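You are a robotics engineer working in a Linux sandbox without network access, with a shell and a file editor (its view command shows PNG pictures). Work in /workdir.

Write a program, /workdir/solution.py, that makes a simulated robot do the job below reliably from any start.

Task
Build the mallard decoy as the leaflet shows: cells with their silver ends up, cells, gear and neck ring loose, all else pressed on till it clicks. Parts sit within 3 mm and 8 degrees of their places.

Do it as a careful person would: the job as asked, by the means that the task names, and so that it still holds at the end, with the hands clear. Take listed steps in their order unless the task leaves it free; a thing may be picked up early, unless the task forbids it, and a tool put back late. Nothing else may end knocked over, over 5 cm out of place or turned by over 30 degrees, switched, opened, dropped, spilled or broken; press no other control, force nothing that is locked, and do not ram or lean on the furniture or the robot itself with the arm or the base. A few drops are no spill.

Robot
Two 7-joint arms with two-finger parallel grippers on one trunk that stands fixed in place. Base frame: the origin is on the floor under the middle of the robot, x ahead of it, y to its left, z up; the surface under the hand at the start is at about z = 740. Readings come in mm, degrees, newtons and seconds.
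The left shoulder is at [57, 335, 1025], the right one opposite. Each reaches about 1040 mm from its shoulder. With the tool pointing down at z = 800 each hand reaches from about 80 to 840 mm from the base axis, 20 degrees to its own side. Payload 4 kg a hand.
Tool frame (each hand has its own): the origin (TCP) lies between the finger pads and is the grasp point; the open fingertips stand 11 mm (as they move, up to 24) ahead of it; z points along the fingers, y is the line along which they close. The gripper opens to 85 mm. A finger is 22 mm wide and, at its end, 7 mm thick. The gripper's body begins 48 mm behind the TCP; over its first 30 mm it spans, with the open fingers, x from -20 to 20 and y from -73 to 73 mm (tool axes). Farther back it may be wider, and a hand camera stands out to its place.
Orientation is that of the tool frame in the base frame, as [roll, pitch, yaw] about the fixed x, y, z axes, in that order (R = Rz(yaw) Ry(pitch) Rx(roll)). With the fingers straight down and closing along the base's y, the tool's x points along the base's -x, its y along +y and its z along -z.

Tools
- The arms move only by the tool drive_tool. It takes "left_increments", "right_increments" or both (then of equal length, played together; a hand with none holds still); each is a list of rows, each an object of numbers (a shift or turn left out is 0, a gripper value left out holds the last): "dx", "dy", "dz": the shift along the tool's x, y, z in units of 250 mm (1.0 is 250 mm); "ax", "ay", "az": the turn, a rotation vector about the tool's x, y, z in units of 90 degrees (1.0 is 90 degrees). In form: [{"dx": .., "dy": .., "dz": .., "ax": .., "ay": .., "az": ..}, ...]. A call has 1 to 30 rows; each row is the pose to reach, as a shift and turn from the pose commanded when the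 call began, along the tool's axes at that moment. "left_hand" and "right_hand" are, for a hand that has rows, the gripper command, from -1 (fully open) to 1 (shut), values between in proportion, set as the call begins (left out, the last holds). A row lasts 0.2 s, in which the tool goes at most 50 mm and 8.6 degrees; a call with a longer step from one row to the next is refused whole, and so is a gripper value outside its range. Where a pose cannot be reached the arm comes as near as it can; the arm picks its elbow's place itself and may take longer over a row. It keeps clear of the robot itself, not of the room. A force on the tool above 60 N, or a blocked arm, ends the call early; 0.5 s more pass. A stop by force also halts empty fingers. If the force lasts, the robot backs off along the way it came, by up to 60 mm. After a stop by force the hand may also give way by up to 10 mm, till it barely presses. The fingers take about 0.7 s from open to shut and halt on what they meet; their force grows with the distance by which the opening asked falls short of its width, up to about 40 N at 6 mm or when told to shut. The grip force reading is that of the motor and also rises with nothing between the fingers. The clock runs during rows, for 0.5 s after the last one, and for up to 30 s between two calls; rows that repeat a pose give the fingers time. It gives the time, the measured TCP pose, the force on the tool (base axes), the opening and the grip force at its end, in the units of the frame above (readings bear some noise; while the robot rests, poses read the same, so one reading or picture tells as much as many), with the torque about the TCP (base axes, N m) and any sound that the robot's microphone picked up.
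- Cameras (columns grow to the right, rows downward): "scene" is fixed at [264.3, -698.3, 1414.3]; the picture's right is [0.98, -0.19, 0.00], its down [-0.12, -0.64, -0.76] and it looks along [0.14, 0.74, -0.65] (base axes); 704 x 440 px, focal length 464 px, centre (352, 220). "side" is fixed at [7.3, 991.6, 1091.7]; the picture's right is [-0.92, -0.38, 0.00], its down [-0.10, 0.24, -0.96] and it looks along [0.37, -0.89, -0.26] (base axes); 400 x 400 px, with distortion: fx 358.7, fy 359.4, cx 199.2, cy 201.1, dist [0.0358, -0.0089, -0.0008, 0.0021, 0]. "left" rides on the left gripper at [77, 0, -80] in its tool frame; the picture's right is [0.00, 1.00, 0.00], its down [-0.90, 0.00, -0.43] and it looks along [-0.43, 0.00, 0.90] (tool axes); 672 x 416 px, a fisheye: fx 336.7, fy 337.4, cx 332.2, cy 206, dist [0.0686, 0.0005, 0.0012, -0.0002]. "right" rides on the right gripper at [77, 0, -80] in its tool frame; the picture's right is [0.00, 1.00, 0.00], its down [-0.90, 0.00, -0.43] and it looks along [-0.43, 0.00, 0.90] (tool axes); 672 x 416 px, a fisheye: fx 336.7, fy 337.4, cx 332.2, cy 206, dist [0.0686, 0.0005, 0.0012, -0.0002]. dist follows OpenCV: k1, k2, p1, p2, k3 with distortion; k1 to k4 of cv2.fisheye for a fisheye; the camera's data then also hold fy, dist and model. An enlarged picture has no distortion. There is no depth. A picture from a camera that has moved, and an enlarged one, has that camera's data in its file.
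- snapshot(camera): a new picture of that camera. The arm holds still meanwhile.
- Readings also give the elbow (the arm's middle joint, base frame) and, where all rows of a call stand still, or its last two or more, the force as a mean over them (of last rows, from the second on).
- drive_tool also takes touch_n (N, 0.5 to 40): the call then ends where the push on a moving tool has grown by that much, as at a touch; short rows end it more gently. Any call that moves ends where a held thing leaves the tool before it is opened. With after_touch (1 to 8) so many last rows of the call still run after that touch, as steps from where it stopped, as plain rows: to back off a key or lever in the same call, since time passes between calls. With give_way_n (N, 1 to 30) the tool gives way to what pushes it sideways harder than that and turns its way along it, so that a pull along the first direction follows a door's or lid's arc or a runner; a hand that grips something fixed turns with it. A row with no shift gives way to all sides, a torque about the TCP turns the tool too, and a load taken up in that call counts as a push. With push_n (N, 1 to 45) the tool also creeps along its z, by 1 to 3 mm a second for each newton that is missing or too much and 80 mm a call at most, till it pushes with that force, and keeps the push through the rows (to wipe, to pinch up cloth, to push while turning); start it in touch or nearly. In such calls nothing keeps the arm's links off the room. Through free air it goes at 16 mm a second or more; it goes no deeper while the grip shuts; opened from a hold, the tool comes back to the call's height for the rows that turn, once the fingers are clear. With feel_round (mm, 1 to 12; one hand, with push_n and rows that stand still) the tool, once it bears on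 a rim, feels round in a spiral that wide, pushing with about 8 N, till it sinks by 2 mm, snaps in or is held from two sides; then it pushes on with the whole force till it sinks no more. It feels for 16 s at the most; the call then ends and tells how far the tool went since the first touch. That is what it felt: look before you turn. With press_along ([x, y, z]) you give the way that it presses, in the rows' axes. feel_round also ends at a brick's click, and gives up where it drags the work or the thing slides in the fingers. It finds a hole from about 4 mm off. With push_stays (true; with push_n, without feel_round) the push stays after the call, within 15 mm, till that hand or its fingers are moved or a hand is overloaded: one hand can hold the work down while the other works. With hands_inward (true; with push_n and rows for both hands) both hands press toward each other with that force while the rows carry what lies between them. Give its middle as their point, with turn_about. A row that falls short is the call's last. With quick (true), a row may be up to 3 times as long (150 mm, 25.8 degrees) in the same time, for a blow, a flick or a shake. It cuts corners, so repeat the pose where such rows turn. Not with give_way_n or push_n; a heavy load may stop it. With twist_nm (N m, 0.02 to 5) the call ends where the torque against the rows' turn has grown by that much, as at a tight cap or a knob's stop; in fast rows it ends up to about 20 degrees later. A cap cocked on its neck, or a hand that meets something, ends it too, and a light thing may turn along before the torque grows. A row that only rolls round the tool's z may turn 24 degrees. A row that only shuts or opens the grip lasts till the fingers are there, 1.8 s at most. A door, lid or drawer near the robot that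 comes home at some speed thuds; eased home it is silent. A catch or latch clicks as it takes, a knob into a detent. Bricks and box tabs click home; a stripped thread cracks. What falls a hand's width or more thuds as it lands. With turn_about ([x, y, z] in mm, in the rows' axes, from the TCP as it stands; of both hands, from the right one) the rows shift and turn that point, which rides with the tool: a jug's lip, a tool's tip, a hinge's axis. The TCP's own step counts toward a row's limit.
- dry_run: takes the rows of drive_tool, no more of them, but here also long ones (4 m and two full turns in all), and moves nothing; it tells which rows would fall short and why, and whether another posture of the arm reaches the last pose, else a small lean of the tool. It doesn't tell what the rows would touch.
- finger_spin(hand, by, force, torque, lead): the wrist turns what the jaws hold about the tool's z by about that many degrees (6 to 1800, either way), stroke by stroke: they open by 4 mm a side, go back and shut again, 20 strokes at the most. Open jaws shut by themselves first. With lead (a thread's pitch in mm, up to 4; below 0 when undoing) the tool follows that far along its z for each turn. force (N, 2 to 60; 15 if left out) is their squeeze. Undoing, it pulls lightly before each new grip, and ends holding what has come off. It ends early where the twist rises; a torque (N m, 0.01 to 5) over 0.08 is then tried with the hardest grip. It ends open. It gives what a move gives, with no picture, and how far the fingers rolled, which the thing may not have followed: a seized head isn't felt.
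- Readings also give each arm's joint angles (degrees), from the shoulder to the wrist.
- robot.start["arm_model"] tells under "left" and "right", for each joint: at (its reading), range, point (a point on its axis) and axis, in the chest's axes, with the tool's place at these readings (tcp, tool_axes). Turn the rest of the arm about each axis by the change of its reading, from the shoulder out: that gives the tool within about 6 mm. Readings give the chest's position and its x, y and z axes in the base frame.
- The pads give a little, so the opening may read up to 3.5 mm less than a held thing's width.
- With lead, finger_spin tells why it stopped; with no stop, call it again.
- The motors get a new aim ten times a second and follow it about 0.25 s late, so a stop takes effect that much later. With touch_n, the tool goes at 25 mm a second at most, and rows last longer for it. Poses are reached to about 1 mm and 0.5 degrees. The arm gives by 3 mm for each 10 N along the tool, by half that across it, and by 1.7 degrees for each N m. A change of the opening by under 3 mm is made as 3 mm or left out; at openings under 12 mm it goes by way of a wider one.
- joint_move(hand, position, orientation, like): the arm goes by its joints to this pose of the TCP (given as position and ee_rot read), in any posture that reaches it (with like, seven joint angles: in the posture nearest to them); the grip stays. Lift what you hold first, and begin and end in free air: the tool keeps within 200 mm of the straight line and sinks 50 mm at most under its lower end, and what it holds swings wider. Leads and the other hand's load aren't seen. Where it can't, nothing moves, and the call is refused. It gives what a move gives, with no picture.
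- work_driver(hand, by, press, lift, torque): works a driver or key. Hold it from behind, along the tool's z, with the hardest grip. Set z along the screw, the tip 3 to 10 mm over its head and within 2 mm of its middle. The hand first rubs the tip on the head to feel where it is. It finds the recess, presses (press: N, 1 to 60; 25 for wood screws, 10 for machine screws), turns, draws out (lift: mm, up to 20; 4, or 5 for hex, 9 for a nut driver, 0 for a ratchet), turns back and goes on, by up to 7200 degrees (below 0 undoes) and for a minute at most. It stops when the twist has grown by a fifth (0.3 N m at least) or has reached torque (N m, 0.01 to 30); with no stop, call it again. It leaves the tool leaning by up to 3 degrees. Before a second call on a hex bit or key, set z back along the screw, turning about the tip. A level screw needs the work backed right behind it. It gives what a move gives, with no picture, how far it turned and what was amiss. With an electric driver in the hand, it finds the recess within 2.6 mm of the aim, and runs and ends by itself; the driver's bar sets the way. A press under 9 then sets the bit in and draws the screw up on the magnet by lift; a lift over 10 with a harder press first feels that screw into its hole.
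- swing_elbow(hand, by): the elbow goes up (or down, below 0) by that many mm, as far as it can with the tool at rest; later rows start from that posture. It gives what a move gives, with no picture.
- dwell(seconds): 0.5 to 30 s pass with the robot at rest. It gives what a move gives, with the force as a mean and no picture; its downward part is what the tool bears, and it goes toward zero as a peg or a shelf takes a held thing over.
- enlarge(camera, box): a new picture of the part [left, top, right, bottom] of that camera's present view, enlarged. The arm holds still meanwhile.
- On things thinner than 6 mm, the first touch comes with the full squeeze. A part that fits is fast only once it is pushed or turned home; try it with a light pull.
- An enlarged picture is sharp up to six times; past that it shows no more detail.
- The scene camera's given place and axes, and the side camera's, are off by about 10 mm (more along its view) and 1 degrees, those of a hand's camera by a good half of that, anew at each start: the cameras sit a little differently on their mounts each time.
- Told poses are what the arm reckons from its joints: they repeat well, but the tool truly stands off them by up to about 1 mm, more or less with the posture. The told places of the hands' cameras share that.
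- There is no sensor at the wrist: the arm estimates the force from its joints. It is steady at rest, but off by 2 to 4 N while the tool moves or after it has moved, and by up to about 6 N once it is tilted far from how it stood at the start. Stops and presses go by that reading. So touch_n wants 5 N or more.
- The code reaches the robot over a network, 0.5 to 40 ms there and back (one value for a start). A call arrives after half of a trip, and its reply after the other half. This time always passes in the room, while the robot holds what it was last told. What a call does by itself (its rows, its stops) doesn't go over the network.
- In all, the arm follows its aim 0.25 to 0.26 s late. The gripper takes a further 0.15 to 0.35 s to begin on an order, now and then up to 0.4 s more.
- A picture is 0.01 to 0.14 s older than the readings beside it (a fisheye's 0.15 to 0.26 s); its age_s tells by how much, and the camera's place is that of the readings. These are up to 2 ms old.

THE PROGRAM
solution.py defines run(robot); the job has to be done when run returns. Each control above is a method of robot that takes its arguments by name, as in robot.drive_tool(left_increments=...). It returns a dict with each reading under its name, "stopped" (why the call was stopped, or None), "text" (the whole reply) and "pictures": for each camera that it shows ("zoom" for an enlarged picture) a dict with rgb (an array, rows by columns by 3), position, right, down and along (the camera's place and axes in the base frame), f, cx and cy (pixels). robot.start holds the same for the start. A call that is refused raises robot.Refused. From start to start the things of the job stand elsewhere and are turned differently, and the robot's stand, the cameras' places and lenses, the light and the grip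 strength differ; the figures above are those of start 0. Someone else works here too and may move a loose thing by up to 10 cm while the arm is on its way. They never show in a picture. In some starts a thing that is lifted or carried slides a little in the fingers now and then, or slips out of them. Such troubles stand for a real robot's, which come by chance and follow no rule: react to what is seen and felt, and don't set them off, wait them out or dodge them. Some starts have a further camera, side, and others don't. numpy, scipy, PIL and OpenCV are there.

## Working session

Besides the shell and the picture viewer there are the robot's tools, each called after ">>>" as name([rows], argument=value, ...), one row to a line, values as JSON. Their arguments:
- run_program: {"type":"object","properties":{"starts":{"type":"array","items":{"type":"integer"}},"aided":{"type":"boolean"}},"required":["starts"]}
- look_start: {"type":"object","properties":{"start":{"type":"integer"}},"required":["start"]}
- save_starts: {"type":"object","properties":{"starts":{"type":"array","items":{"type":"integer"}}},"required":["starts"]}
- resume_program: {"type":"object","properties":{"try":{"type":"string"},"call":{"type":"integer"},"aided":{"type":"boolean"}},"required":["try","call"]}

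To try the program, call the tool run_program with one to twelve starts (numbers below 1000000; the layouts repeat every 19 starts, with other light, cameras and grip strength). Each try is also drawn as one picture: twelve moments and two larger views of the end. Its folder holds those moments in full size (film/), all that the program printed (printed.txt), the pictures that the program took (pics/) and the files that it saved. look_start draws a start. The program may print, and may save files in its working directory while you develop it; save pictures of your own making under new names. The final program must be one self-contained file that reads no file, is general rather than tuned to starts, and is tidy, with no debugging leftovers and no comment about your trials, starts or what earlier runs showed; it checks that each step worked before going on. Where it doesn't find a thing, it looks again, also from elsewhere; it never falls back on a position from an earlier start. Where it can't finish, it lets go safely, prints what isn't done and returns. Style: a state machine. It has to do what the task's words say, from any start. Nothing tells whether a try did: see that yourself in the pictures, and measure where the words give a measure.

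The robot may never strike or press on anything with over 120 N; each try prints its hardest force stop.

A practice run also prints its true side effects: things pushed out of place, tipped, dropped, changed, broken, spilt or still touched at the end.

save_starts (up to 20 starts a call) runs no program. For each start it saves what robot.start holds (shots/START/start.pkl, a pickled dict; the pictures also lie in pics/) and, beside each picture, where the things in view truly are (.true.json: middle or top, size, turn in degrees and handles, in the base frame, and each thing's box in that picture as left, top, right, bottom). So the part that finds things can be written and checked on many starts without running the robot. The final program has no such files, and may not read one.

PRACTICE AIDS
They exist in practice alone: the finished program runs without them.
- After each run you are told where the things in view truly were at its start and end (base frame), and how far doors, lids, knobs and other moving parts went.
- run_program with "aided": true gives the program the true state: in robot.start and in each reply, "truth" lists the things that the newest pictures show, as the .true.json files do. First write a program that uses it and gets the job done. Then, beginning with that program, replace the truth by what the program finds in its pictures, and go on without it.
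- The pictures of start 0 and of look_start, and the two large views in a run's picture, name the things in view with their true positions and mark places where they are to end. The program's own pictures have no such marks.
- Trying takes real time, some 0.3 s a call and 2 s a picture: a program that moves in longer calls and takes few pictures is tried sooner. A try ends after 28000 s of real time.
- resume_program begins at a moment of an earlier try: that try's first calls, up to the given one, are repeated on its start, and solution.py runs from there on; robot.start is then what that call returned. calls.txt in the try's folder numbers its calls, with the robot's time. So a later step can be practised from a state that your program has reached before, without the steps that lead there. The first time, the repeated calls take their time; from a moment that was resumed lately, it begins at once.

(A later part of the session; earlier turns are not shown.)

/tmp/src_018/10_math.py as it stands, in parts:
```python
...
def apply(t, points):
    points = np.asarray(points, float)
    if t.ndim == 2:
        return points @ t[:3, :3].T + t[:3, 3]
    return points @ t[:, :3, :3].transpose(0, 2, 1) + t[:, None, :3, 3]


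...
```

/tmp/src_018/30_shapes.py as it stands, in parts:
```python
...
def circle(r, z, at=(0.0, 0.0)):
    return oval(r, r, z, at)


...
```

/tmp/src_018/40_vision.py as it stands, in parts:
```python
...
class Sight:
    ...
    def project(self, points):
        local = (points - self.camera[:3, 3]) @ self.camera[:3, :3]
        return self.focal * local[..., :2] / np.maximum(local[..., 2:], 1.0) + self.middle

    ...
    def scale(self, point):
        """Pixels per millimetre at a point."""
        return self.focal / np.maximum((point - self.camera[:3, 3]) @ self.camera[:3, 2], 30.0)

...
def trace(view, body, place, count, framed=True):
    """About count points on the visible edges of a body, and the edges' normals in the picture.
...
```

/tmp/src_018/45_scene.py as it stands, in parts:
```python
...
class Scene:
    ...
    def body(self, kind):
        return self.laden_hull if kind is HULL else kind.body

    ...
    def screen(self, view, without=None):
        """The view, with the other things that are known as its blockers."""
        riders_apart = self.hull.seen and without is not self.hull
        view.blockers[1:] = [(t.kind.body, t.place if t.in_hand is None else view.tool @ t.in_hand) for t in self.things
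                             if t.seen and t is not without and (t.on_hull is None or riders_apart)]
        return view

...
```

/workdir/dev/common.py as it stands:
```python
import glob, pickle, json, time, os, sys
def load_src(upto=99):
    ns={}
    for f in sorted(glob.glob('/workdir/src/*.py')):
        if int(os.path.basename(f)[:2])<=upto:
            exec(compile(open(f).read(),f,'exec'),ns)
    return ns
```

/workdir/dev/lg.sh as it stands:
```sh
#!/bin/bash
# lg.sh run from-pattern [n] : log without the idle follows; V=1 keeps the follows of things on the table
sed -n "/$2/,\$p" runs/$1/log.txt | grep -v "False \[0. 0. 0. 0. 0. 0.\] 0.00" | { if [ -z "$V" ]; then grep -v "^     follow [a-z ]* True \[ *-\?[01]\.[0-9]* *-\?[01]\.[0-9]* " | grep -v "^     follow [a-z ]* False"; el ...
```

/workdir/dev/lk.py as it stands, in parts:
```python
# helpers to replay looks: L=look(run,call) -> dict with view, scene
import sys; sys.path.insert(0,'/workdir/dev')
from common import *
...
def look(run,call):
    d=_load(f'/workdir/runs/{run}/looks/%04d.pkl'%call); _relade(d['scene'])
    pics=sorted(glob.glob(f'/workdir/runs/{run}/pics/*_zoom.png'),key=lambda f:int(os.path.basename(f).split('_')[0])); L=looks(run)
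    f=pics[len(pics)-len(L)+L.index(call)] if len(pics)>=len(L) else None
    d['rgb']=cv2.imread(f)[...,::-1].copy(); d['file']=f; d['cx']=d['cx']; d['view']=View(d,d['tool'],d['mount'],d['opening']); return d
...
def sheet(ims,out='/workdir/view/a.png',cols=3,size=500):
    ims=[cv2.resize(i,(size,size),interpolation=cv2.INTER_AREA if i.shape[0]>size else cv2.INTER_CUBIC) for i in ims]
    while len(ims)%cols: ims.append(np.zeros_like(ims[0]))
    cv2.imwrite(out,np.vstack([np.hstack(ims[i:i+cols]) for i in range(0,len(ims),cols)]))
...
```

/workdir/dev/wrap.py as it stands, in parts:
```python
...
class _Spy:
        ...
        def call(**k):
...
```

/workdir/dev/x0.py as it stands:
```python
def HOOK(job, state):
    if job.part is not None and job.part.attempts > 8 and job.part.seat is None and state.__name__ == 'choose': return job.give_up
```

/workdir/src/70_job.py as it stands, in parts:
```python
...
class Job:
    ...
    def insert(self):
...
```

>>> run_program(starts=[0,1,2,3,4,6], aided=true)

```text
start 0: the program ran to its end; ended at 793 s after 529 calls; force stops 0; side effects: none; picture: runs/019_start0/film.png
truly, at the start (base frame, mm): decoy hull middle [456.0, 99.0, 802.0], turned -98.0 degrees; orange cell middle [290.0, 281.0, 765.0], turned 25.0 degrees; orange cell middle [426.0, 352.0, 765.0], turned -170.0 degrees; orange cell middle [238.0, 240.0, 765.0], turned 133.0 degrees; orange cell middle [289.0, 225.0, 765.0], turned 78.0 degrees; red drive gear middle [589.0, 341.0, 744.0], turned -112.0 degrees; white neck ring middle [377.0, -227.0, 744.0], turned -9.0 degrees; yellow cell lid middle [382.0, 555.0, 746.0], turned 18.0 degrees; wing motor middle [452.0, 305.0, 753.0], turned 31.0 degrees; blue receiver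 middle [379.0, 314.0, 748.0], turned -114.0 degrees; decoy back middle [548.0, 487.0, 776.0], turned 121.0 degrees; green drake head middle [373.0, -125.0, 757.0], turned -33.0 degrees; decoy tail middle [287.0, -326.0, 755.0], turned -164.0 degrees; left decoy wing middle [280.0, 42.0, 750.0], turned 17.0 degrees; right decoy wing middle [501.0, -246.0, 750.0], turned -87.0 degrees; drilled block middle [285.0, 390.0, 751.0], turned -90.0 degrees
truly, at the end (base frame, mm): decoy hull middle [456.0, 99.0, 802.0], turned -98.0 degrees; orange cell middle [475.0, 118.0, 826.0], turned -22.0 degrees; orange cell middle [443.0, 122.0, 826.0], turned 77.0 degrees; orange cell middle [478.0, 143.0, 826.0], turned 3.0 degrees; orange cell middle [446.0, 147.0, 826.0], turned 32.0 degrees; red drive gear middle [454.0, 84.0, 844.0], turned 158.0 degrees; white neck ring middle [442.0, -9.0, 845.0], turned -109.0 degrees; yellow cell lid middle [460.0, 133.0, 849.0], turned -98.0 degrees; wing motor middle [454.0, 84.0, 826.0], turned -39.0 degrees; blue receiver middle [449.0, 51.0, 821.0], turned 82.0 degrees; decoy back middle [457.0, 108.0, 862.0], turned 82.0 degrees; green drake head middle [439.0, -28.0, 883.0], turned -98.0 degrees; decoy tail middle [474.0, 241.0, 840.0], turned -96.0 degrees; left decoy wing middle [595.0, 87.0, 832.0], turned -99.0 degrees; right decoy wing middle [318.0, 126.0, 832.0], turned -98.0 degrees; drilled block middle [285.0, 390.0, 751.0], turned -90.0 degrees
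done 14 attempts [1, 1, 1, 1, 1, 3, 2, 1, 1, 1, 2, 2, 2, 1] clock 793 real 963 cpu 110

start 1: the program ran to its end; ended at 767 s after 505 calls; force stops 0; side effects: none; picture: runs/019_start1/film.png
truly, at the start (base frame, mm): decoy hull middle [350.0, -63.0, 802.0], turned -42.0 degrees; orange cell middle [455.0, 210.0, 765.0], turned -69.0 degrees; orange cell middle [503.0, 198.0, 765.0], turned 118.0 degrees; orange cell middle [421.0, 196.0, 765.0], turned -28.0 degrees; orange cell middle [353.0, 300.0, 765.0], turned 120.0 degrees; red drive gear middle [605.0, -32.0, 744.0], turned 123.0 degrees; white neck ring middle [430.0, -492.0, 744.0], turned 46.0 degrees; yellow cell lid middle [274.0, 447.0, 746.0], turned 76.0 degrees; wing motor middle [384.0, 375.0, 753.0], turned -123.0 degrees; blue receiver middle [356.0, 159.0, 748.0], turned -161.0 degrees; decoy back middle [499.0, 343.0, 776.0], turned 76.0 degrees; green drake head middle [601.0, -156.0, 757.0], turned 82.0 degrees; decoy tail middle [338.0, -550.0, 755.0], turned 11.0 degrees; left decoy wing middle [415.0, -329.0, 750.0], turned 173.0 degrees; right decoy wing middle [580.0, -390.0, 750.0], turned 22.0 degrees; leaflet middle [782.0, -26.0, 873.0], turned -91.0 degrees
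truly, at the end (base frame, mm): decoy hull middle [350.0, -63.0, 802.0], turned -42.0 degrees; orange cell middle [326.0, -20.0, 826.0], turned 7.0 degrees; orange cell middle [324.0, -61.0, 826.0], turned -35.0 degrees; orange cell middle [303.0, -43.0, 826.0], turned -28.0 degrees; orange cell middle [344.0, -37.0, 826.0], turned 90.0 degrees; red drive gear middle [360.0, -73.0, 844.0], turned -99.0 degrees; white neck ring middle [430.0, -137.0, 845.0], turned 3.0 degrees; yellow cell lid middle [324.0, -40.0, 849.0], turned 137.0 degrees; wing motor middle [360.0, -73.0, 826.0], turned 63.0 degrees; blue receiver middle [385.0, -96.0, 821.0], turned 137.0 degrees; decoy back middle [343.0, -57.0, 862.0], turned 138.0 degrees; green drake head middle [444.0, -149.0, 882.0], turned -43.0 degrees; decoy tail middle [244.0, 34.0, 840.0], turned -43.0 degrees; left decoy wing middle [438.0, 45.0, 832.0], turned -43.0 degrees; right decoy wing middle [249.0, -161.0, 832.0], turned -42.0 degrees; drilled block middle [285.0, 240.0, 751.0], turned -90.0 degrees
done 14 attempts [1, 1, 1, 1, 1, 2, 2, 1, 1, 1, 3, 3, 1, 1] clock 766 real 918 cpu 93

start 2: the program ran to its end; ended at 550 s after 386 calls; force stops 0; side effects: none; picture: runs/019_start2/film.png
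truly, at the start (base frame, mm): decoy hull middle [619.0, -184.0, 802.0], turned 179.0 degrees; orange cell middle [612.0, 32.0, 765.0], turned 51.0 degrees; orange cell middle [525.0, 194.0, 765.0], turned 136.0 degrees; orange cell middle [633.0, -60.0, 765.0], turned 106.0 degrees; orange cell middle [546.0, 107.0, 765.0], turned -71.0 degrees; red drive gear middle [448.0, 404.0, 744.0], turned -113.0 degrees; white neck ring middle [534.0, -37.0, 744.0], turned 96.0 degrees; yellow cell lid middle [579.0, 432.0, 746.0], turned -50.0 degrees; wing motor middle [500.0, 278.0, 753.0], turned -104.0 degrees; blue receiver middle [479.0, 50.0, 748.0], turned 47.0 degrees; decoy back middle [665.0, 206.0, 776.0], turned 68.0 degrees; green drake head middle [456.0, -394.0, 757.0], turned 122.0 degrees; decoy tail middle [625.0, -559.0, 755.0], turned -33.0 degrees; left decoy wing middle [601.0, -372.0, 750.0], turned 178.0 degrees; right decoy wing middle [849.0, -298.0, 750.0], turned 40.0 degrees; drilled block middle [435.0, 190.0, 751.0], turned -90.0 degrees
truly, at the end (base frame, mm): decoy hull middle [619.0, -184.0, 802.0], turned 179.0 degrees; orange cell middle [667.0, -200.0, 826.0], turned 5.0 degrees; orange cell middle [667.0, -168.0, 826.0], turned 113.0 degrees; orange cell middle [641.0, -167.0, 826.0], turned -51.0 degrees; orange cell middle [641.0, -200.0, 826.0], turned 116.0 degrees; red drive gear middle [448.0, 404.0, 744.0], turned -113.0 degrees; white neck ring middle [534.0, -37.0, 744.0], turned 96.0 degrees; yellow cell lid middle [654.0, -184.0, 849.0], turned 0.0 degrees; wing motor middle [500.0, 278.0, 753.0], turned -104.0 degrees; blue receiver middle [572.0, -183.0, 821.0], turned -1.0 degrees; decoy back middle [665.0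, 206.0, 776.0], turned 68.0 degrees; green drake head middle [456.0, -394.0, 757.0], turned 122.0 degrees; decoy tail middle [625.0, -559.0, 755.0], turned -33.0 degrees; left decoy wing middle [601.0, -372.0, 750.0], turned 178.0 degrees; right decoy wing middle [849.0, -298.0, 750.0], turned 40.0 degrees
Not done: motor, receiver, gear, back, neck ring, tail, head, left wing, right wing
done 5 attempts [1, 1, 1, 1, 1, 0, 12, 0, 0, 0, 0, 0, 0, 0] clock 550 real 727 cpu 90

start 3: the program ran to its end; ended at 854 s after 545 calls; force stops 0; side effects: none; picture: runs/019_start3/film.png
truly, at the start (base frame, mm): decoy hull middle [480.0, -31.0, 802.0], turned -90.0 degrees; orange cell middle [323.0, 69.0, 765.0], turned 105.0 degrees; orange cell middle [603.0, 104.0, 765.0], turned -73.0 degrees; orange cell middle [297.0, -28.0, 765.0], turned 176.0 degrees; orange cell middle [455.0, 259.0, 765.0], turned 82.0 degrees; red drive gear middle [341.0, -8.0, 744.0], turned -174.0 degrees; white neck ring middle [300.0, -141.0, 744.0], turned 17.0 degrees; yellow cell lid middle [430.0, 157.0, 746.0], turned 25.0 degrees; wing motor middle [549.0, 406.0, 753.0], turned 49.0 degrees; blue receiver middle [534.0, 138.0, 748.0], turned 111.0 degrees; decoy back middle [571.0, 275.0, 776.0], turned -95.0 degrees; green drake head middle [481.0, -424.0, 757.0], turned -161.0 degrees; decoy tail middle [344.0, -514.0, 755.0], turned -72.0 degrees; left decoy wing middle [440.0, -260.0, 750.0], turned -126.0 degrees; right decoy wing middle [604.0, -298.0, 750.0], turned 15.0 degrees; drilled block middle [335.0, 240.0, 751.0], turned -90.0 degrees
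truly, at the end (base frame, mm): decoy hull middle [480.0, -31.0, 802.0], turned -90.0 degrees; orange cell middle [465.0, -10.0, 826.0], turned 168.0 degrees; orange cell middle [464.0, 16.0, 826.0], turned 52.0 degrees; orange cell middle [497.0, 16.0, 826.0], turned -143.0 degrees; orange cell middle [496.0, -10.0, 826.0], turned -24.0 degrees; red drive gear middle [480.0, -46.0, 844.0], turned 108.0 degrees; white neck ring middle [480.0, -140.0, 845.0], turned -67.0 degrees; yellow cell lid middle [480.0, 3.0, 849.0], turned -90.0 degrees; wing motor middle [480.0, -46.0, 826.0], turned 0.0 degrees; blue receiver middle [480.0, -79.0, 821.0], turned 90.0 degrees; decoy back middle [480.0, -22.0, 862.0], turned -89.0 degrees; green drake head middle [480.0, -160.0, 882.0], turned -90.0 degrees; decoy tail middle [480.0, 112.0, 840.0], turned -90.0 degrees; left decoy wing middle [620.0, -22.0, 832.0], turned -90.0 degrees; right decoy wing middle [340.0, -23.0, 832.0], turned -90.0 degrees; drilled block middle [335.0, 240.0, 751.0], turned -90.0 degrees
done 14 attempts [1, 1, 1, 1, 1, 3, 4, 1, 1, 1, 1, 3, 1, 1] clock 854 real 1030 cpu 127

start 4: the program ran to its end; ended at 1010 s after 638 calls; force stops 0; side effects: none; picture: runs/019_start4/film.png
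truly, at the start (base frame, mm): decoy hull middle [563.0, 171.0, 802.0], turned -3.0 degrees; orange cell middle [318.0, 380.0, 765.0], turned 45.0 degrees; orange cell middle [645.0, 289.0, 765.0], turned 3.0 degrees; orange cell middle [481.0, 519.0, 765.0], turned 60.0 degrees; orange cell middle [464.0, 449.0, 765.0], turned -111.0 degrees; red drive gear middle [447.0, 368.0, 744.0], turned -98.0 degrees; white neck ring middle [348.0, -17.0, 744.0], turned 94.0 degrees; yellow cell lid middle [365.0, 537.0, 746.0], turned -42.0 degrees; wing motor middle [440.0, 582.0, 753.0], turned 111.0 degrees; blue receiver middle [623.0, 516.0, 748.0], turned -119.0 degrees; decoy back middle [627.0, 396.0, 776.0], turned 173.0 degrees; green drake head middle [418.0, -326.0, 757.0], turned 126.0 degrees; decoy tail middle [413.0, -179.0, 755.0], turned 1.0 degrees; left decoy wing middle [472.0, -52.0, 750.0], turned -164.0 degrees; right decoy wing middle [651.0, -237.0, 750.0], turned -14.0 degrees; drilled block middle [385.0, 390.0, 751.0], turned -90.0 degrees
truly, at the end (base frame, mm): decoy hull middle [549.0, 93.0, 802.0], turned -1.0 degrees; orange cell middle [502.0, 111.0, 826.0], turned -76.0 degrees; orange cell middle [501.0, 78.0, 826.0], turned 11.0 degrees; orange cell middle [528.0, 78.0, 826.0], turned -99.0 degrees; orange cell middle [528.0, 110.0, 826.0], turned -62.0 degrees; red drive gear middle [564.0, 93.0, 844.0], turned -106.0 degrees; white neck ring middle [658.0, 91.0, 845.0], turned 102.0 degrees; yellow cell lid middle [515.0, 94.0, 849.0], turned -1.0 degrees; wing motor middle [564.0, 93.0, 826.0], turned -32.0 degrees; blue receiver middle [597.0, 92.0, 821.0], turned 179.0 degrees; decoy back middle [540.0, 94.0, 862.0],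 turned 179.0 degrees; green drake head middle [678.0, 91.0, 882.0], turned -1.0 degrees; decoy tail middle [406.0, 96.0, 840.0], turned -1.0 degrees; left decoy wing middle [543.0, 233.0, 832.0], turned -1.0 degrees; right decoy wing middle [538.0, -46.0, 832.0], turned -1.0 degrees; drilled block middle [385.0, 390.0, 751.0], turned -90.0 degrees
done 14 attempts [1, 5, 1, 1, 1, 6, 3, 1, 1, 1, 1, 3, 3, 1] clock 1010 real 1166 cpu 134

start 6: the program ran to its end; ended at 949 s after 635 calls; force stops 0; side effects: none; picture: runs/019_start6/film.png
truly, at the start (base frame, mm): decoy hull middle [722.0, -16.0, 802.0], turned -86.0 degrees; orange cell middle [665.0, 166.0, 765.0], turned 120.0 degrees; orange cell middle [558.0, 212.0, 765.0], turned 167.0 degrees; orange cell middle [606.0, 251.0, 765.0], turned 149.0 degrees; orange cell middle [465.0, 57.0, 765.0], turned 87.0 degrees; red drive gear middle [427.0, 252.0, 744.0], turned -3.0 degrees; white neck ring middle [537.0, -79.0, 744.0], turned -16.0 degrees; yellow cell lid middle [574.0, 339.0, 746.0], turned 49.0 degrees; wing motor middle [517.0, 86.0, 753.0], turned -3.0 degrees; blue receiver middle [418.0, 353.0, 748.0], turned 77.0 degrees; decoy back middle [740.0, 295.0, 776.0], turned -49.0 degrees; green drake head middle [683.0, -514.0, 757.0], turned -105.0 degrees; decoy tail middle [521.0, -323.0, 755.0], turned 89.0 degrees; left decoy wing middle [613.0, -284.0, 750.0], turned 172.0 degrees; right decoy wing middle [898.0, -331.0, 750.0], turned 94.0 degrees; drilled block middle [485.0, 240.0, 751.0], turned -90.0 degrees
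truly, at the end (base frame, mm): decoy hull middle [490.0, -14.0, 802.0], turned -85.0 degrees; orange cell middle [470.0, 31.0, 826.0], turned 177.0 degrees; orange cell middle [503.0, 34.0, 826.0], turned -69.0 degrees; orange cell middle [473.0, 6.0, 826.0], turned 67.0 degrees; orange cell middle [504.0, 9.0, 826.0], turned -34.0 degrees; red drive gear middle [492.0, -29.0, 844.0], turned 36.0 degrees; white neck ring middle [498.0, -122.0, 845.0], turned -23.0 degrees; yellow cell lid middle [487.0, 20.0, 849.0], turned -85.0 degrees; wing motor middle [491.0, -29.0, 826.0], turned -96.0 degrees; blue receiver middle [494.0, -62.0, 821.0], turned -86.0 degrees; decoy back middle [489.0, -5.0, 862.0], turned -86.0 degrees; green drake head middle [500.0, -142.0, 882.0], turned -86.0 degrees; decoy tail middle [479.0, 129.0, 840.0], turned -85.0 degrees; left decoy wing middle [629.0, 6.0, 832.0], turned -85.0 degrees; right decoy wing middle [350.0, -17.0, 832.0], turned -85.0 degrees; drilled block middle [485.0, 240.0, 751.0], turned -90.0 degrees
done 14 attempts [1, 1, 1, 2, 1, 3, 2, 3, 1, 1, 5, 2, 2, 3] clock 949 real 1112 cpu 106
```

```bash
cd /workdir && cp -r src /tmp/src_019; dev/sm.sh 019_start{0,1,2,3,4,6} | grep -v "^cell@[0-9]*: A([lr]14/[0-9]*) G C I\(^[0-9]*\)\? h[-0-9.]* R K |$"
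```

```text
== 019_start0

@0: SURVEY@0 CALIBRATE@15 CALIBRATE@27 CALIBRATE@40 INVENTORY@40 moved(hull,13) |
cell@41: A(r14/0) G C I h1.8 p2.0 R K | A(r14/0) G C I h1.0 R K | A(l14/0) moved(receiver,35) G C I^14 h13.6 R K | A(r14/15) G C I^6 h5.1 R K |
cell lid@145: A(l49/0) G C I h0.3 snap@17N p-0.9 R K |
motor@172: A(l26/30) G C D h-1.5 | A(r26/0) G C I h0.4 p-2.1 R K P snap@35N K |
receiver@238: A(l26/60) G C I^5 h4.8 R K P snap@29N K |
gear@276: A(l33/0) G C I h0.7 R K |
back@300: A(l12/0) G C I h0.8 snap@26N p-0.3 R K |
neck ring@329: A(l37/0) G C I h-0.9 R K |
head@355: A(l36/26) G C D^8 h9.0 | A(r43/0) moved(head,9) G C I h9.3 snap@25N p0.8 R K |
tail@408: A(l34/0) G C I h1.0 p0.9 R K P snap@32N K |
left wing@452: A(r24/0) G C I h1.7 p1.8 R K P snap@31N K |
right wing@498: A(r24/0) G C I h1.0 snap@28N p-0.2 R K | FINISH@527
== 019_start1

@0: SURVEY@0 CALIBRATE@14 CALIBRATE@26 CALIBRATE@39 INVENTORY@39 |
cell@39: A(l14/0) moved(cell,64) G C I h1.1 R K | A(l14/0) moved(receiver,38) G C I h1.3 R K | A(r14/15) G C I h1.0 R K | A(l14/15) G C I^7 h6.6 R K |
cell lid@138: A(l49/15) G C I h0.5 snap@15N p-0.8 R K |
receiver@165: A(l26/60) G C I^4 h4.7 R K P snap@27N K |
motor@203: A(r26/45) G C D h0.8 | A(l26/0) G C I h-0.3 snap@29N p-1.5 R K |
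gear@252: A(l33/0) G C I h0.8 R K |
back@276: A(l12/0) G C I h0.9 snap@24N p-0.3 R K |
neck ring@305: A(r37/0) G C I h-0.3 R K |
head@329: A(r36/26) G C D^8 h9.2 | A(l43/0) G C I h10.0 p4.7 R K P snap@31N K |
tail@394: A(r34/0) G | A(r34/0) G C I h0.1 p0.1 R K P J snap@36N K |
left wing@449: A(r24/0) G C I h1.7 snap@19N p0.3 R K |
right wing@476: A(r24/0) G C I h0.8 snap@21N p-0.5 R K | FINISH@503
== 019_start2

@0: SURVEY@0 CALIBRATE@14 CALIBRATE@26 CALIBRATE@39 INVENTORY@39 |
cell@40: A(r14/15) G C I h1.1 R K | A(r14/0) G C I h1.5 p1.5 R K | A(r14/0) G C I^12 h12.8 R K | A(r14/15) G C I^7 h6.0 R K |
cell lid@142: A(l55/30) G C I h0.5 snap@24N p-0.9 R K |
receiver@174: A(l26/45) G C D h-0.4 | A(r16/0) G C I h23.3 | C I h23.0 | C I h-0.7 p-0.9 R K P K P K P K P K P K P K P K P K no-rider no-rider no-rider GIVE_UP@384 FINISH@384
== 019_start3

@0: SURVEY@0 CALIBRATE@14 CALIBRATE@23 CALIBRATE@33 INVENTORY@33 moved(hull,8) |
cell@33: A(l14/0) G C I h1.2 R K | A(l14/0) G C I h0.8 R K | A(l14/0) G C I h1.6 p2.1 R K | A(l14/0) G C I^14 h13.6 R K |
cell lid@132: A(l49/0) G C I h0.6 snap@20N p-0.3 R K |
receiver@161: A(l26/30) G C D h-0.7 | A(l26/60) G C I^5 h22.8 | C slid(5,3) I^5 h5.0 R K P snap@28N K |
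motor@229: A(l26/30) G C D h24.8 slid(4,2) h2.1 | A(l26/0) G C I h0.5 p-1.0 R K P snap@25N K |
gear@296: A(l33/0) G C slid(2,2) I h-0.7 R K |
back@325: A(l12/0) G C I h2.1 snap@18N p-0.1 R K |
neck ring@353: A(l37/0) G C I h-0.3 R K |
head@380: A(r36/26) G C D^8 !391in row 4 (right hand): the held thing left the tool; the commanded po RECOVER@391 | A(r36/26) G C D^8 h10.0 | A(l43/0) G C I h9.7 snap@23N p0.5 R K |
tail@448: A(r34/0) G C I h9.0 snap@24N p-0.2 R K |
left wing@481: A(l24/0) G C I h1.3 snap@29N p0.0 R K |
right wing@512: A(r24/0) G C I h1.8 snap@26N p0.4 R K | FINISH@542
== 019_start4

@0: SURVEY@0 CALIBRATE@14 CALIBRATE@26 CALIBRATE@39 INVENTORY@39 |
cell@39: A(l14/0) G C I h1.5 p1.5 R K | A(l14/0) G C !77in row 7 (left hand): the held thing left the tool; the commanded pos RECOVER@79 | A(l14/30) |
hull@85: A(l24/0) G DRAG@95 |
cell@101: A(l14/0) G C D h1.2 | A(l14/60) G C I^5 h4.6 R K | A(r14/15) G C I^8 h7.5 R K | A(l14/0) G C I^14 h14.0 R K |
cell lid@194: A(l49/0) G C I h4.6 snap@8N p-0.6 R K |
receiver@222: A(l26/0) G C D h25.0 slid(3,2) h0.4 | A(r26/60) G C I^4 h4.0 R K P snap@21N K |
motor@278: A(l26/60) G C thud@-0N !289in row 10 (left hand): the held thing left the tool; the commanded po RECOVER@291 | A(l26/30) | A(l26/30) G C D h-0.3 | A(r26/45) G C D h0.1 | A(l26/0) G C I h-0.1 p-1.8 R K P snap@29N K |
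gear@382: A(l33/0) G C I h0.2 R K |
back@406: A(l12/0) G C I h0.8 snap@27N p-0.8 R K |
neck ring@435: A(l37/0) G C I h-0.3 R K |
tail@459: A(l34/0) G C I h0.1 snap@27N p-0.8 R K |
head@488: A(r36/26) G C D^9 J J J h9.4 | A(l43/0) moved(head,15) | A(l43/0) G C I h8.2 snap@18N p0.8 R K |
hull@545: A(l24/15) G DRAG@554 | A(l24/15) G DRAG@569 |
left wing@575: A(l24/30) G C I h1.6 snap@25N p0.1 R K |
right wing@605: A(r24/0) G C I h0.9 snap@28N p-0.4 R K | FINISH@636
== 019_start6

@0: SURVEY@0 CALIBRATE@15 CALIBRATE@27 CALIBRATE@40 INVENTORY@40 |
cell@40: A(l14/15) G C I h0.4 R K | A(l14/15) G C I h31.6 slid(2,3) h24.4 | C slid(2,3) I h1.9 p1.9 R K | A(l14/15) G C I^14 h13.7 R K | A(l14/15) G C I^13 h13.2 R K |
cell lid@153: A(l49/15) G C I h0.4 snap@22N p-0.9 R K |
motor@183: A(l26/0) G C D h0.2 | A(r26/60) G C moved(receiver,37) I^4 h4.9 R K P snap@25N K |
receiver@241: A(r26/60) G C I^5 h4.5 R K P snap@28N K |
gear@280: A(r33/15) G C thud@-1N !292in row 16 (right hand): the held thing left the tool; the commanded p RECOVER@294 | A(r33/15) G C I h11.0 | C I h0.7 R K |
back@335: A(l12/30) G C I h1.6 snap@22N p-0.0 R K |
neck ring@366: A(r37/15) G C I h-0.5 R K |
tail@390: A(r34/0) G C D h-0.5 | A(l34/15) G C I h9.5 | C I h9.1 | C I h9.5 | C I h1.0 snap@16N p-0.2 R K |
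head@470: A(r36/26) moved(head,10) G C D^8 h9.1 | A(r43/30) G C J J J J I h9.4 snap@24N p-0.2 R K |
hull@529: A(l24/15) G DRAG@538 |
left wing@547: A(r24/0) G C I h1.4 snap@25N p-0.2 R K |
right wing@576: A(r24/15) G C D h0.3 | A(r24/0) G C I h10.2 | C I h1.1 snap@32N p-0.5 R K | FINISH@633
```

```bash
cd /workdir
dev/lg.sh 019_start2 "APPROACH receiver.*w16" 95 | grep -v "look r"
```

```text
APPROACH receiver call 194 clock 332 real 462 cpu 79 right w16 lean 0
 195 d r n21 [ 471.9 -102.1 920.4] F [ 0.7 -1.4 0.2] w 25.9 
GRASP receiver call 197 clock 338 real 467 cpu 79 
 198 d r n2 [450.8 -88.4 843. ] F [-1.2 0.3 -0.5] w 25.9 
 199 d r n7 T [451.3 -88.9 812.1] F [ 0.4 -0.7 0.6] w 25.9 
 202 d r n5 T [451.2 -89.6 788.9] F [-0.4 0.2 0.8] w 25.9 
 203 d r n1 [451.4 -89.3 789.3] F [-0.4 0.2 1. ] w 16.0 
 204 d r n4 [451.3 -89.5 814.5] F [ 0.2 0.1 -0.9] w 16.0 
CARRY receiver call 204 clock 346 real 475 cpu 79 
 205 d r n24 [ 548.7 -139.8 917.3] F [-1.1 0.3 0. ] w 16.0 
 206 d r n9 [ 572.2 -157.8 954.6] F [ 0.8 0.2 -0.8] w 16.0 
 follow_load receiver True [-0.3 -0.24 -0.03 0.17 0.22 -0.04] 0.87/0.52/65 0.88/0.51/65 0.82/0.63/77
INSERT receiver call 208 clock 355 real 487 cpu 80 lift 0.0
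 209 d r n2 [ 571.2 -183.2 913. ] F [0.8 1.3 0.2] w 16.0 
 210 d r n7 T [ 572. -182.9 883.1] F [1.4 0.1 0.9] w 16.0 
 felt: height 31.8 off [0.75 0.42]
 follow_load receiver True [ 0.23 -0.06 0.14 -0.05 0.76 -0.09] 0.82/0.52/65 0.81/0.52/67 0.82/0.52/65
 follow_hull hull True [ 0.48 -0.16 -0.16 0.01 0.02 -0.05] 0.80/0.28/725
 213 d r n2 [ 572.3 -184.3 879.7] F [0.9 0. 0.1] w 16.0 
 214 d r n10 T [ 572.4 -184.1 874.6] F [0.3 0.4 1.8] w 16.0 TOUCH 4
 felt: height 23.3 off [ 0.75 -0.21]
 215 d r n2 [ 572. -183.6 883.7] F [ 0.3 0.8 -0.7] w 16.0 
CHOOSE receiver call 215 clock 363 real 496 cpu 81 
CARRY receiver call 215 clock 363 real 496 cpu 81 
 216 d r n24 [ 571.5 -206.5 954.5] F [ 0.4 0.4 -1.2] w 16.0 
 217 d r n1 [ 572. -206. 954.5] F [ 0.5 -0.3 -0.8] w 16.0 
 follow_load receiver True [-0.23 0.11 0.09 -0.02 -0.41 0.13] 0.85/0.52/65 0.85/0.52/65 0.80/0.65/78
INSERT receiver call 219 clock 370 real 505 cpu 81 lift 0.0
 220 d r n2 [ 571.7 -182.3 913.6] F [-0.6 -0.5 0.4] w 16.0 
 221 d r n6 T [ 571.1 -182.1 883.5] F [0.6 0.7 0.8] w 16.0 
 felt: height 31.7 off [-0.37 0.34]
 follow_load receiver True [ 0.3 0.04 -0.01 0.04 0.7 0.14] 0.79/0.52/66 0.83/0.65/78 0.65/0.64/85
 follow_hull hull True [-0.15 -0.08 -0.12 -0. 0.01 0.01] 0.80/0.28/721
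 224 d r n2 [ 571.3 -182.1 879.8] F [0.5 0.4 0.5] w 16.0 
 225 d r n10 T [ 571.4 -182. 874.7] F [0.7 0.3 1.2] w 16.0 TOUCH 5
 felt: height 23.0 off [0.13 0.21]
 226 d r n2 [ 571.3 -181.8 883.9] F [ 0.3 0. -1.7] w 16.0 
CHOOSE receiver call 226 clock 378 real 514 cpu 82 
CARRY receiver call 226 clock 378 real 514 cpu 82 
 227 d r n2 [ 570.8 -204.7 955.4] F [ 0.3 -0.6 -0.3] w 16.0 
 follow_load receiver True [-0.31 -0.14 0.09 0.17 -0.54 0.02] 0.84/0.52/65 0.86/0.63/79 0.83/0.64/77
INSERT receiver call 229 clock 380 real 518 cpu 83 lift 0.0
 230 d r n2 [ 571.2 -182.1 913.1] F [-0.5 -0.2 0.5] w 16.0 
 231 d r n6 T [ 571.4 -182. 884. ] F [-0.4 0.4 0.9] w 16.0 
 felt: height 32.2 off [-0.12 0.24]
 follow_load receiver True [ 0.21 0.13 0.04 -0.13 0.61 0.13] 0.80/0.52/66 0.65/0.65/85 0.84/0.64/78
 follow_hull hull True [-0.2 -0.15 -0.15 -0. 0.01 0.04] 0.79/0.28/720
 234 d r n2 [ 571.5 -182.4 879.9] F [0. 0.4 0.9] w 16.0 
 235 d r n10 T [ 571.5 -182.7 851. ] F [ 0.3 -3. 2.5] w 16.0 
 felt: height -0.7 off [ 0.17 -0.61]
 236 d r n2 [ 571.5 -182.7 850.8] F [-1.6 -2.9 9.2] w 16.0 
 237 d r n2 [ 571.5 -182.7 850.7] F [-2.7 -4.8 15.8] w 16.0 
 238 d r n2 [ 571.5 -182.8 850.7] F [-3.2 -5. 21.8] w 16.0 
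 239 d r n2 [ 571.5 -183. 850.6] F [-4.1 -4. 27.9] w 16.0 
 240 d r n2 [ 571.5 -182.9 850.6] F [-2.9 -4.7 29.3] w 16.0 
 241 d r n3 [ 571.3 -182.6 850.8] F [ 0.6 -3.1 2.7] w 16.0 
 pressed None height -0.9
RELEASE receiver call 241 clock 394 real 535 cpu 83 
 242 d r n1 [ 571.3 -182.5 850.7] F [ 0.4 -0.9 1.4] w 25.0 
 243 d r n4 [ 571.4 -181.9 877.1] F [-0.2 -0.3 -1.4] w 25.0 
CHECK receiver call 243 clock 396 real 537 cpu 83 
 244 d r n2 [ 571. -159.9 951.7] F [ 1.8 -0.4 -1.5] w 25.0 
 follow_rider receiver True [-0.13 -0.28 -0.59 0.25 0.01 0.34] 0.84/0.68/79 0.84/0.68/79 0.84/0.68/79 0.85/0.68/79
PRESS receiver call 246 clock 399 real 540 cpu 84 
 247 d r n24 [ 572.1 -179.2 902.1] F [0.4 0.5 0.7] w 0.0 
 248 d r n5 [ 571.1 -183.5 889.6] F [ 0.5 -0.3 0.4] w 0.0 
 249 d r n3 T [ 571.2 -184.7 876.4] F [ 1.1 0.2 -0.3] w 0.0 
 250 d r n12 T [ 571.5 -183.3 864.6] F [0.8 0.2 0.5] w 0.0 TOUCH 7
 251 d r n2 [ 572. -183.8 864.6] F [0.5 0.6 6.5] w 0.0 
 252 d r n2 [ 572. -183.8 864.6] F [-1.6 0.2 13.5] w 0.0 
 253 d r n2 [ 572. -183.8 864.6] F [-3.6 -0.1 20.5] w 0.0 
 254 d r n2 [ 571.9 -183.8 864.5] F [-3.8 -1. 27. ] w 0.0 
 255 d r n2 [ 571.9 -183.8 864.5] F [-4. -0.6 33.6] w 0.0 
 256 d r n2 [ 571.8 -183.8 864.5] F [-4.2 -0.4 40.1] w 0.0 
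 257 d r n2 [ 571.7 -183.8 864.5] F [-2.4 0.4 45.9] w 0.0 
 258 d r n2 [ 571.7 -183.8 864.4] F [-4. 0.1 51.1] w 0.0 
 259 d r n5 [ 571.6 -184.3 864.8] F [ 0.7 0.3 -0.4] w 0.0 
 pressed None 
 260 d r n2 [ 572.2 -183.7 886.1] F [ 0.7 0.2 -1.1] w 0.0 
CHECK receiver call 260 clock 419 real 562 cpu 84 
 261 d r n2 [ 557.4 -197.8 951.3] F [ 0.7 1.5 -0.7] w 0.0 
 follow_rider receiver True [-0.1 -0.08 0.2 0.05 0.02 0.06] 0.78/0.52/60 0.78/0.52/60 0.78/0.52/60 0.79/0.51/60
PRESS receiver call 263 clock 421 real 565 cpu 84 
 264 d r n2 [ 572. -183. 890.7] F [ 0.4 -0.8 0.8] w 0.0 
 265 d r n3 T [ 571.6 -182.9 877.9] F [ 0.9 -1.3 0.9] w 0.0 
```

```bash
cd /workdir && V=1 W=130 dev/lg.sh 019_start2 "^SURVEY" 3000 | grep -n "receiver" | head -30; ls runs/019_start2/looks | tr '\n' ' ' | cut -c1-700
```

```text
59: follow receiver False [0. 0. 0. 0. 0. 0.] 0.69/0.04/6
82: follow receiver True [ 0.31 -0.25 -0.29 -0. 0. 0.09] 0.97/0.56/75 0.00/0.00/0 0.00/0.00/0
138: follow receiver True [ 0.07 0.61 0.37 0. -0. 0.41] 0.66/1.00/150 0.41/1.00/12 0.00/0.00/0
152: follow receiver True [ 0.29 -0.29 -0.44 -0. 0. 0.05] 0.93/0.66/101 0.00/0.00/0 0.28/1.00/13
182: follow receiver False [0. 0. 0. 0. 0. 0.] 0.86/0.37/53
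276:APPROACH receiver call 174 clock 295 real 428 cpu 76 left w26 lean 45
279: follow receiver True [-0.41 -0.42 0.06 -0. 0. -0.31] 0.93/1.00/145 0.23/1.00/12 0.00/0.00/0
281:GRASP receiver call 177 clock 300 real 432 cpu 77 
285: follow receiver True [-0.15 -0.57 -0.07 0.01 -0. 0.05] 0.84/1.00/138 0.39/1.00/13 0.00/0.00/0
289:CARRY receiver call 184 clock 310 real 441 cpu 77 
290:SET_DOWN receiver call 184 clock 310 real 441 cpu 78 lift 0.0
296: follow_load receiver True [-0.67 -0.58 0.65 0.44 -1.64 0.07] 0.87/0.62/86 0.92/0.62/87 0.87/0.64/91
302:CHOOSE receiver call 193 clock 326 real 458 cpu 78 
304:APPROACH receiver call 194 clock 332 real 462 cpu 79 right w16 lean 0
307: follow receiver True [ 0.8 1. -0.4 0. -0. 0.33] 0.95/1.00/99
309:GRASP receiver call 197 clock 338 real 467 cpu 79 
313: follow receiver True [ 0.35 -0.39 -0.84 -0. 0.02 0.06] 0.86/1.00/119
317:CARRY receiver call 204 clock 346 real 475 cpu 79 
323: follow_load receiver True [-0.3 -0.24 -0.03 0.17 0.22 -0.04] 0.87/0.52/65 0.88/0.51/65 0.82/0.63/77
324:INSERT receiver call 208 clock 355 real 487 cpu 80 lift 0.0
329: follow_load receiver True [ 0.23 -0.06 0.14 -0.05 0.76 -0.09] 0.82/0.52/65 0.81/0.52/67 0.82/0.52/65
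335:CHOOSE receiver call 215 clock 363 real 496 cpu 81 
336:CARRY receiver call 215 clock 363 real 496 cpu 81 
344: follow_load receiver True [-0.23 0.11 0.09 -0.02 -0.41 0.13] 0.85/0.52/65 0.85/0.52/65 0.80/0.65/78
345:INSERT receiver call 219 clock 370 real 505 cpu 81 lift 0.0
350: follow_load receiver True [ 0.3 0.04 -0.01 0.04 0.7 0.14] 0.79/0.52/66 0.83/0.65/78 0.65/0.64/85
356:CHOOSE receiver call 226 clock 378 real 514 cpu 82 
357:CARRY receiver call 226 clock 378 real 514 cpu 82 
364: follow_load receiver True [-0.31 -0.14 0.09 0.17 -0.54 0.02] 0.84/0.52/65 0.86/0.63/79 0.83/0.64/77
365:INSERT receiver call 229 clock 380 real 518 cpu 83 lift 0.0
0004.pkl 0007.pkl 0011.pkl 0014.pkl 0018.pkl 0022.pkl 0026.pkl 0031.pkl 0035.pkl 0039.pkl 0043.pkl 0047.pkl 0053.pkl 0057.pkl 0064.pkl 0068.pkl 0072.pkl 0078.pkl 0082.pkl 0093.pkl 0096.pkl 0100.pkl 0106.pkl 0110.pkl 0117.pkl 0120.pkl 0124.pkl 0130.pkl 0134.pkl 0141.pkl 0145.pkl 0149.pkl 0155.pkl 0160.pkl 0174.pkl 0177.pkl 0181.pkl 0189.pkl 0197.pkl 0201.pkl 0208.pkl 0212.pkl 0219.pkl 0223.pkl 0229.pkl 0233.pkl 0246.pkl 0263.pkl 0279.pkl 0296.pkl 0312.pkl 0328.pkl 0344.pkl 0361.pkl 0378.pkl 0381.pkl 0384.pkl 
```

```bash
cd /workdir && cat > dev/crop.py <<'E'
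# crop.py RUN KIND call... : enlarged crops round the job's part (negative call = with outline)
import sys; sys.path.insert(0,'/workdir/dev')
from lk import *
run,name=sys.argv[1:3]; ims=[]
for c in sys.argv[3:]:
    d=look(run,abs(int(c))); v,sc=d['view'],d['scene']
    part=d['part'] if d['part'] is not None and d['part'].kind.name==name else [p for p in sc.things if p.kind.name==name][0]
    p=part.place if part.in_hand is None else v.tool@part.in_hand
    sc.screen(v,part); c0=v.project(apply(p,part.kind.body.centre)); r=v.scale(apply(p,part.kind.body.centre))*(part.kind.body.radius+12)
    z=400/(2*r); M=np.array([[z,0,200-z*c0[0]],[0,z,200-z*c0[1]]]); im=cv2.warpAffine(v.rgb[...,::-1],M,(400,400),flags=cv2.INTER_CUBIC)
    if int(c)<0:
        for u,w in v.project(trace(v,sc.body(part.kind),p,300)[0])@M[:,:2].T+M[:,2]: cv2.circle(im,(int(round(u)),int(round(w))),0,(255,0,255),-1)
    cv2.putText(im,'%s %s'%(c,d['state']),(4,20),0,.6,(255,0,0),2); ims.append(im)
sheet(ims,cols=min(4,len(ims)),size=400)
E
python dev/crop.py 019_start2 receiver 82 177 181 189 197 201 212 246
```

```text
(no output)
```

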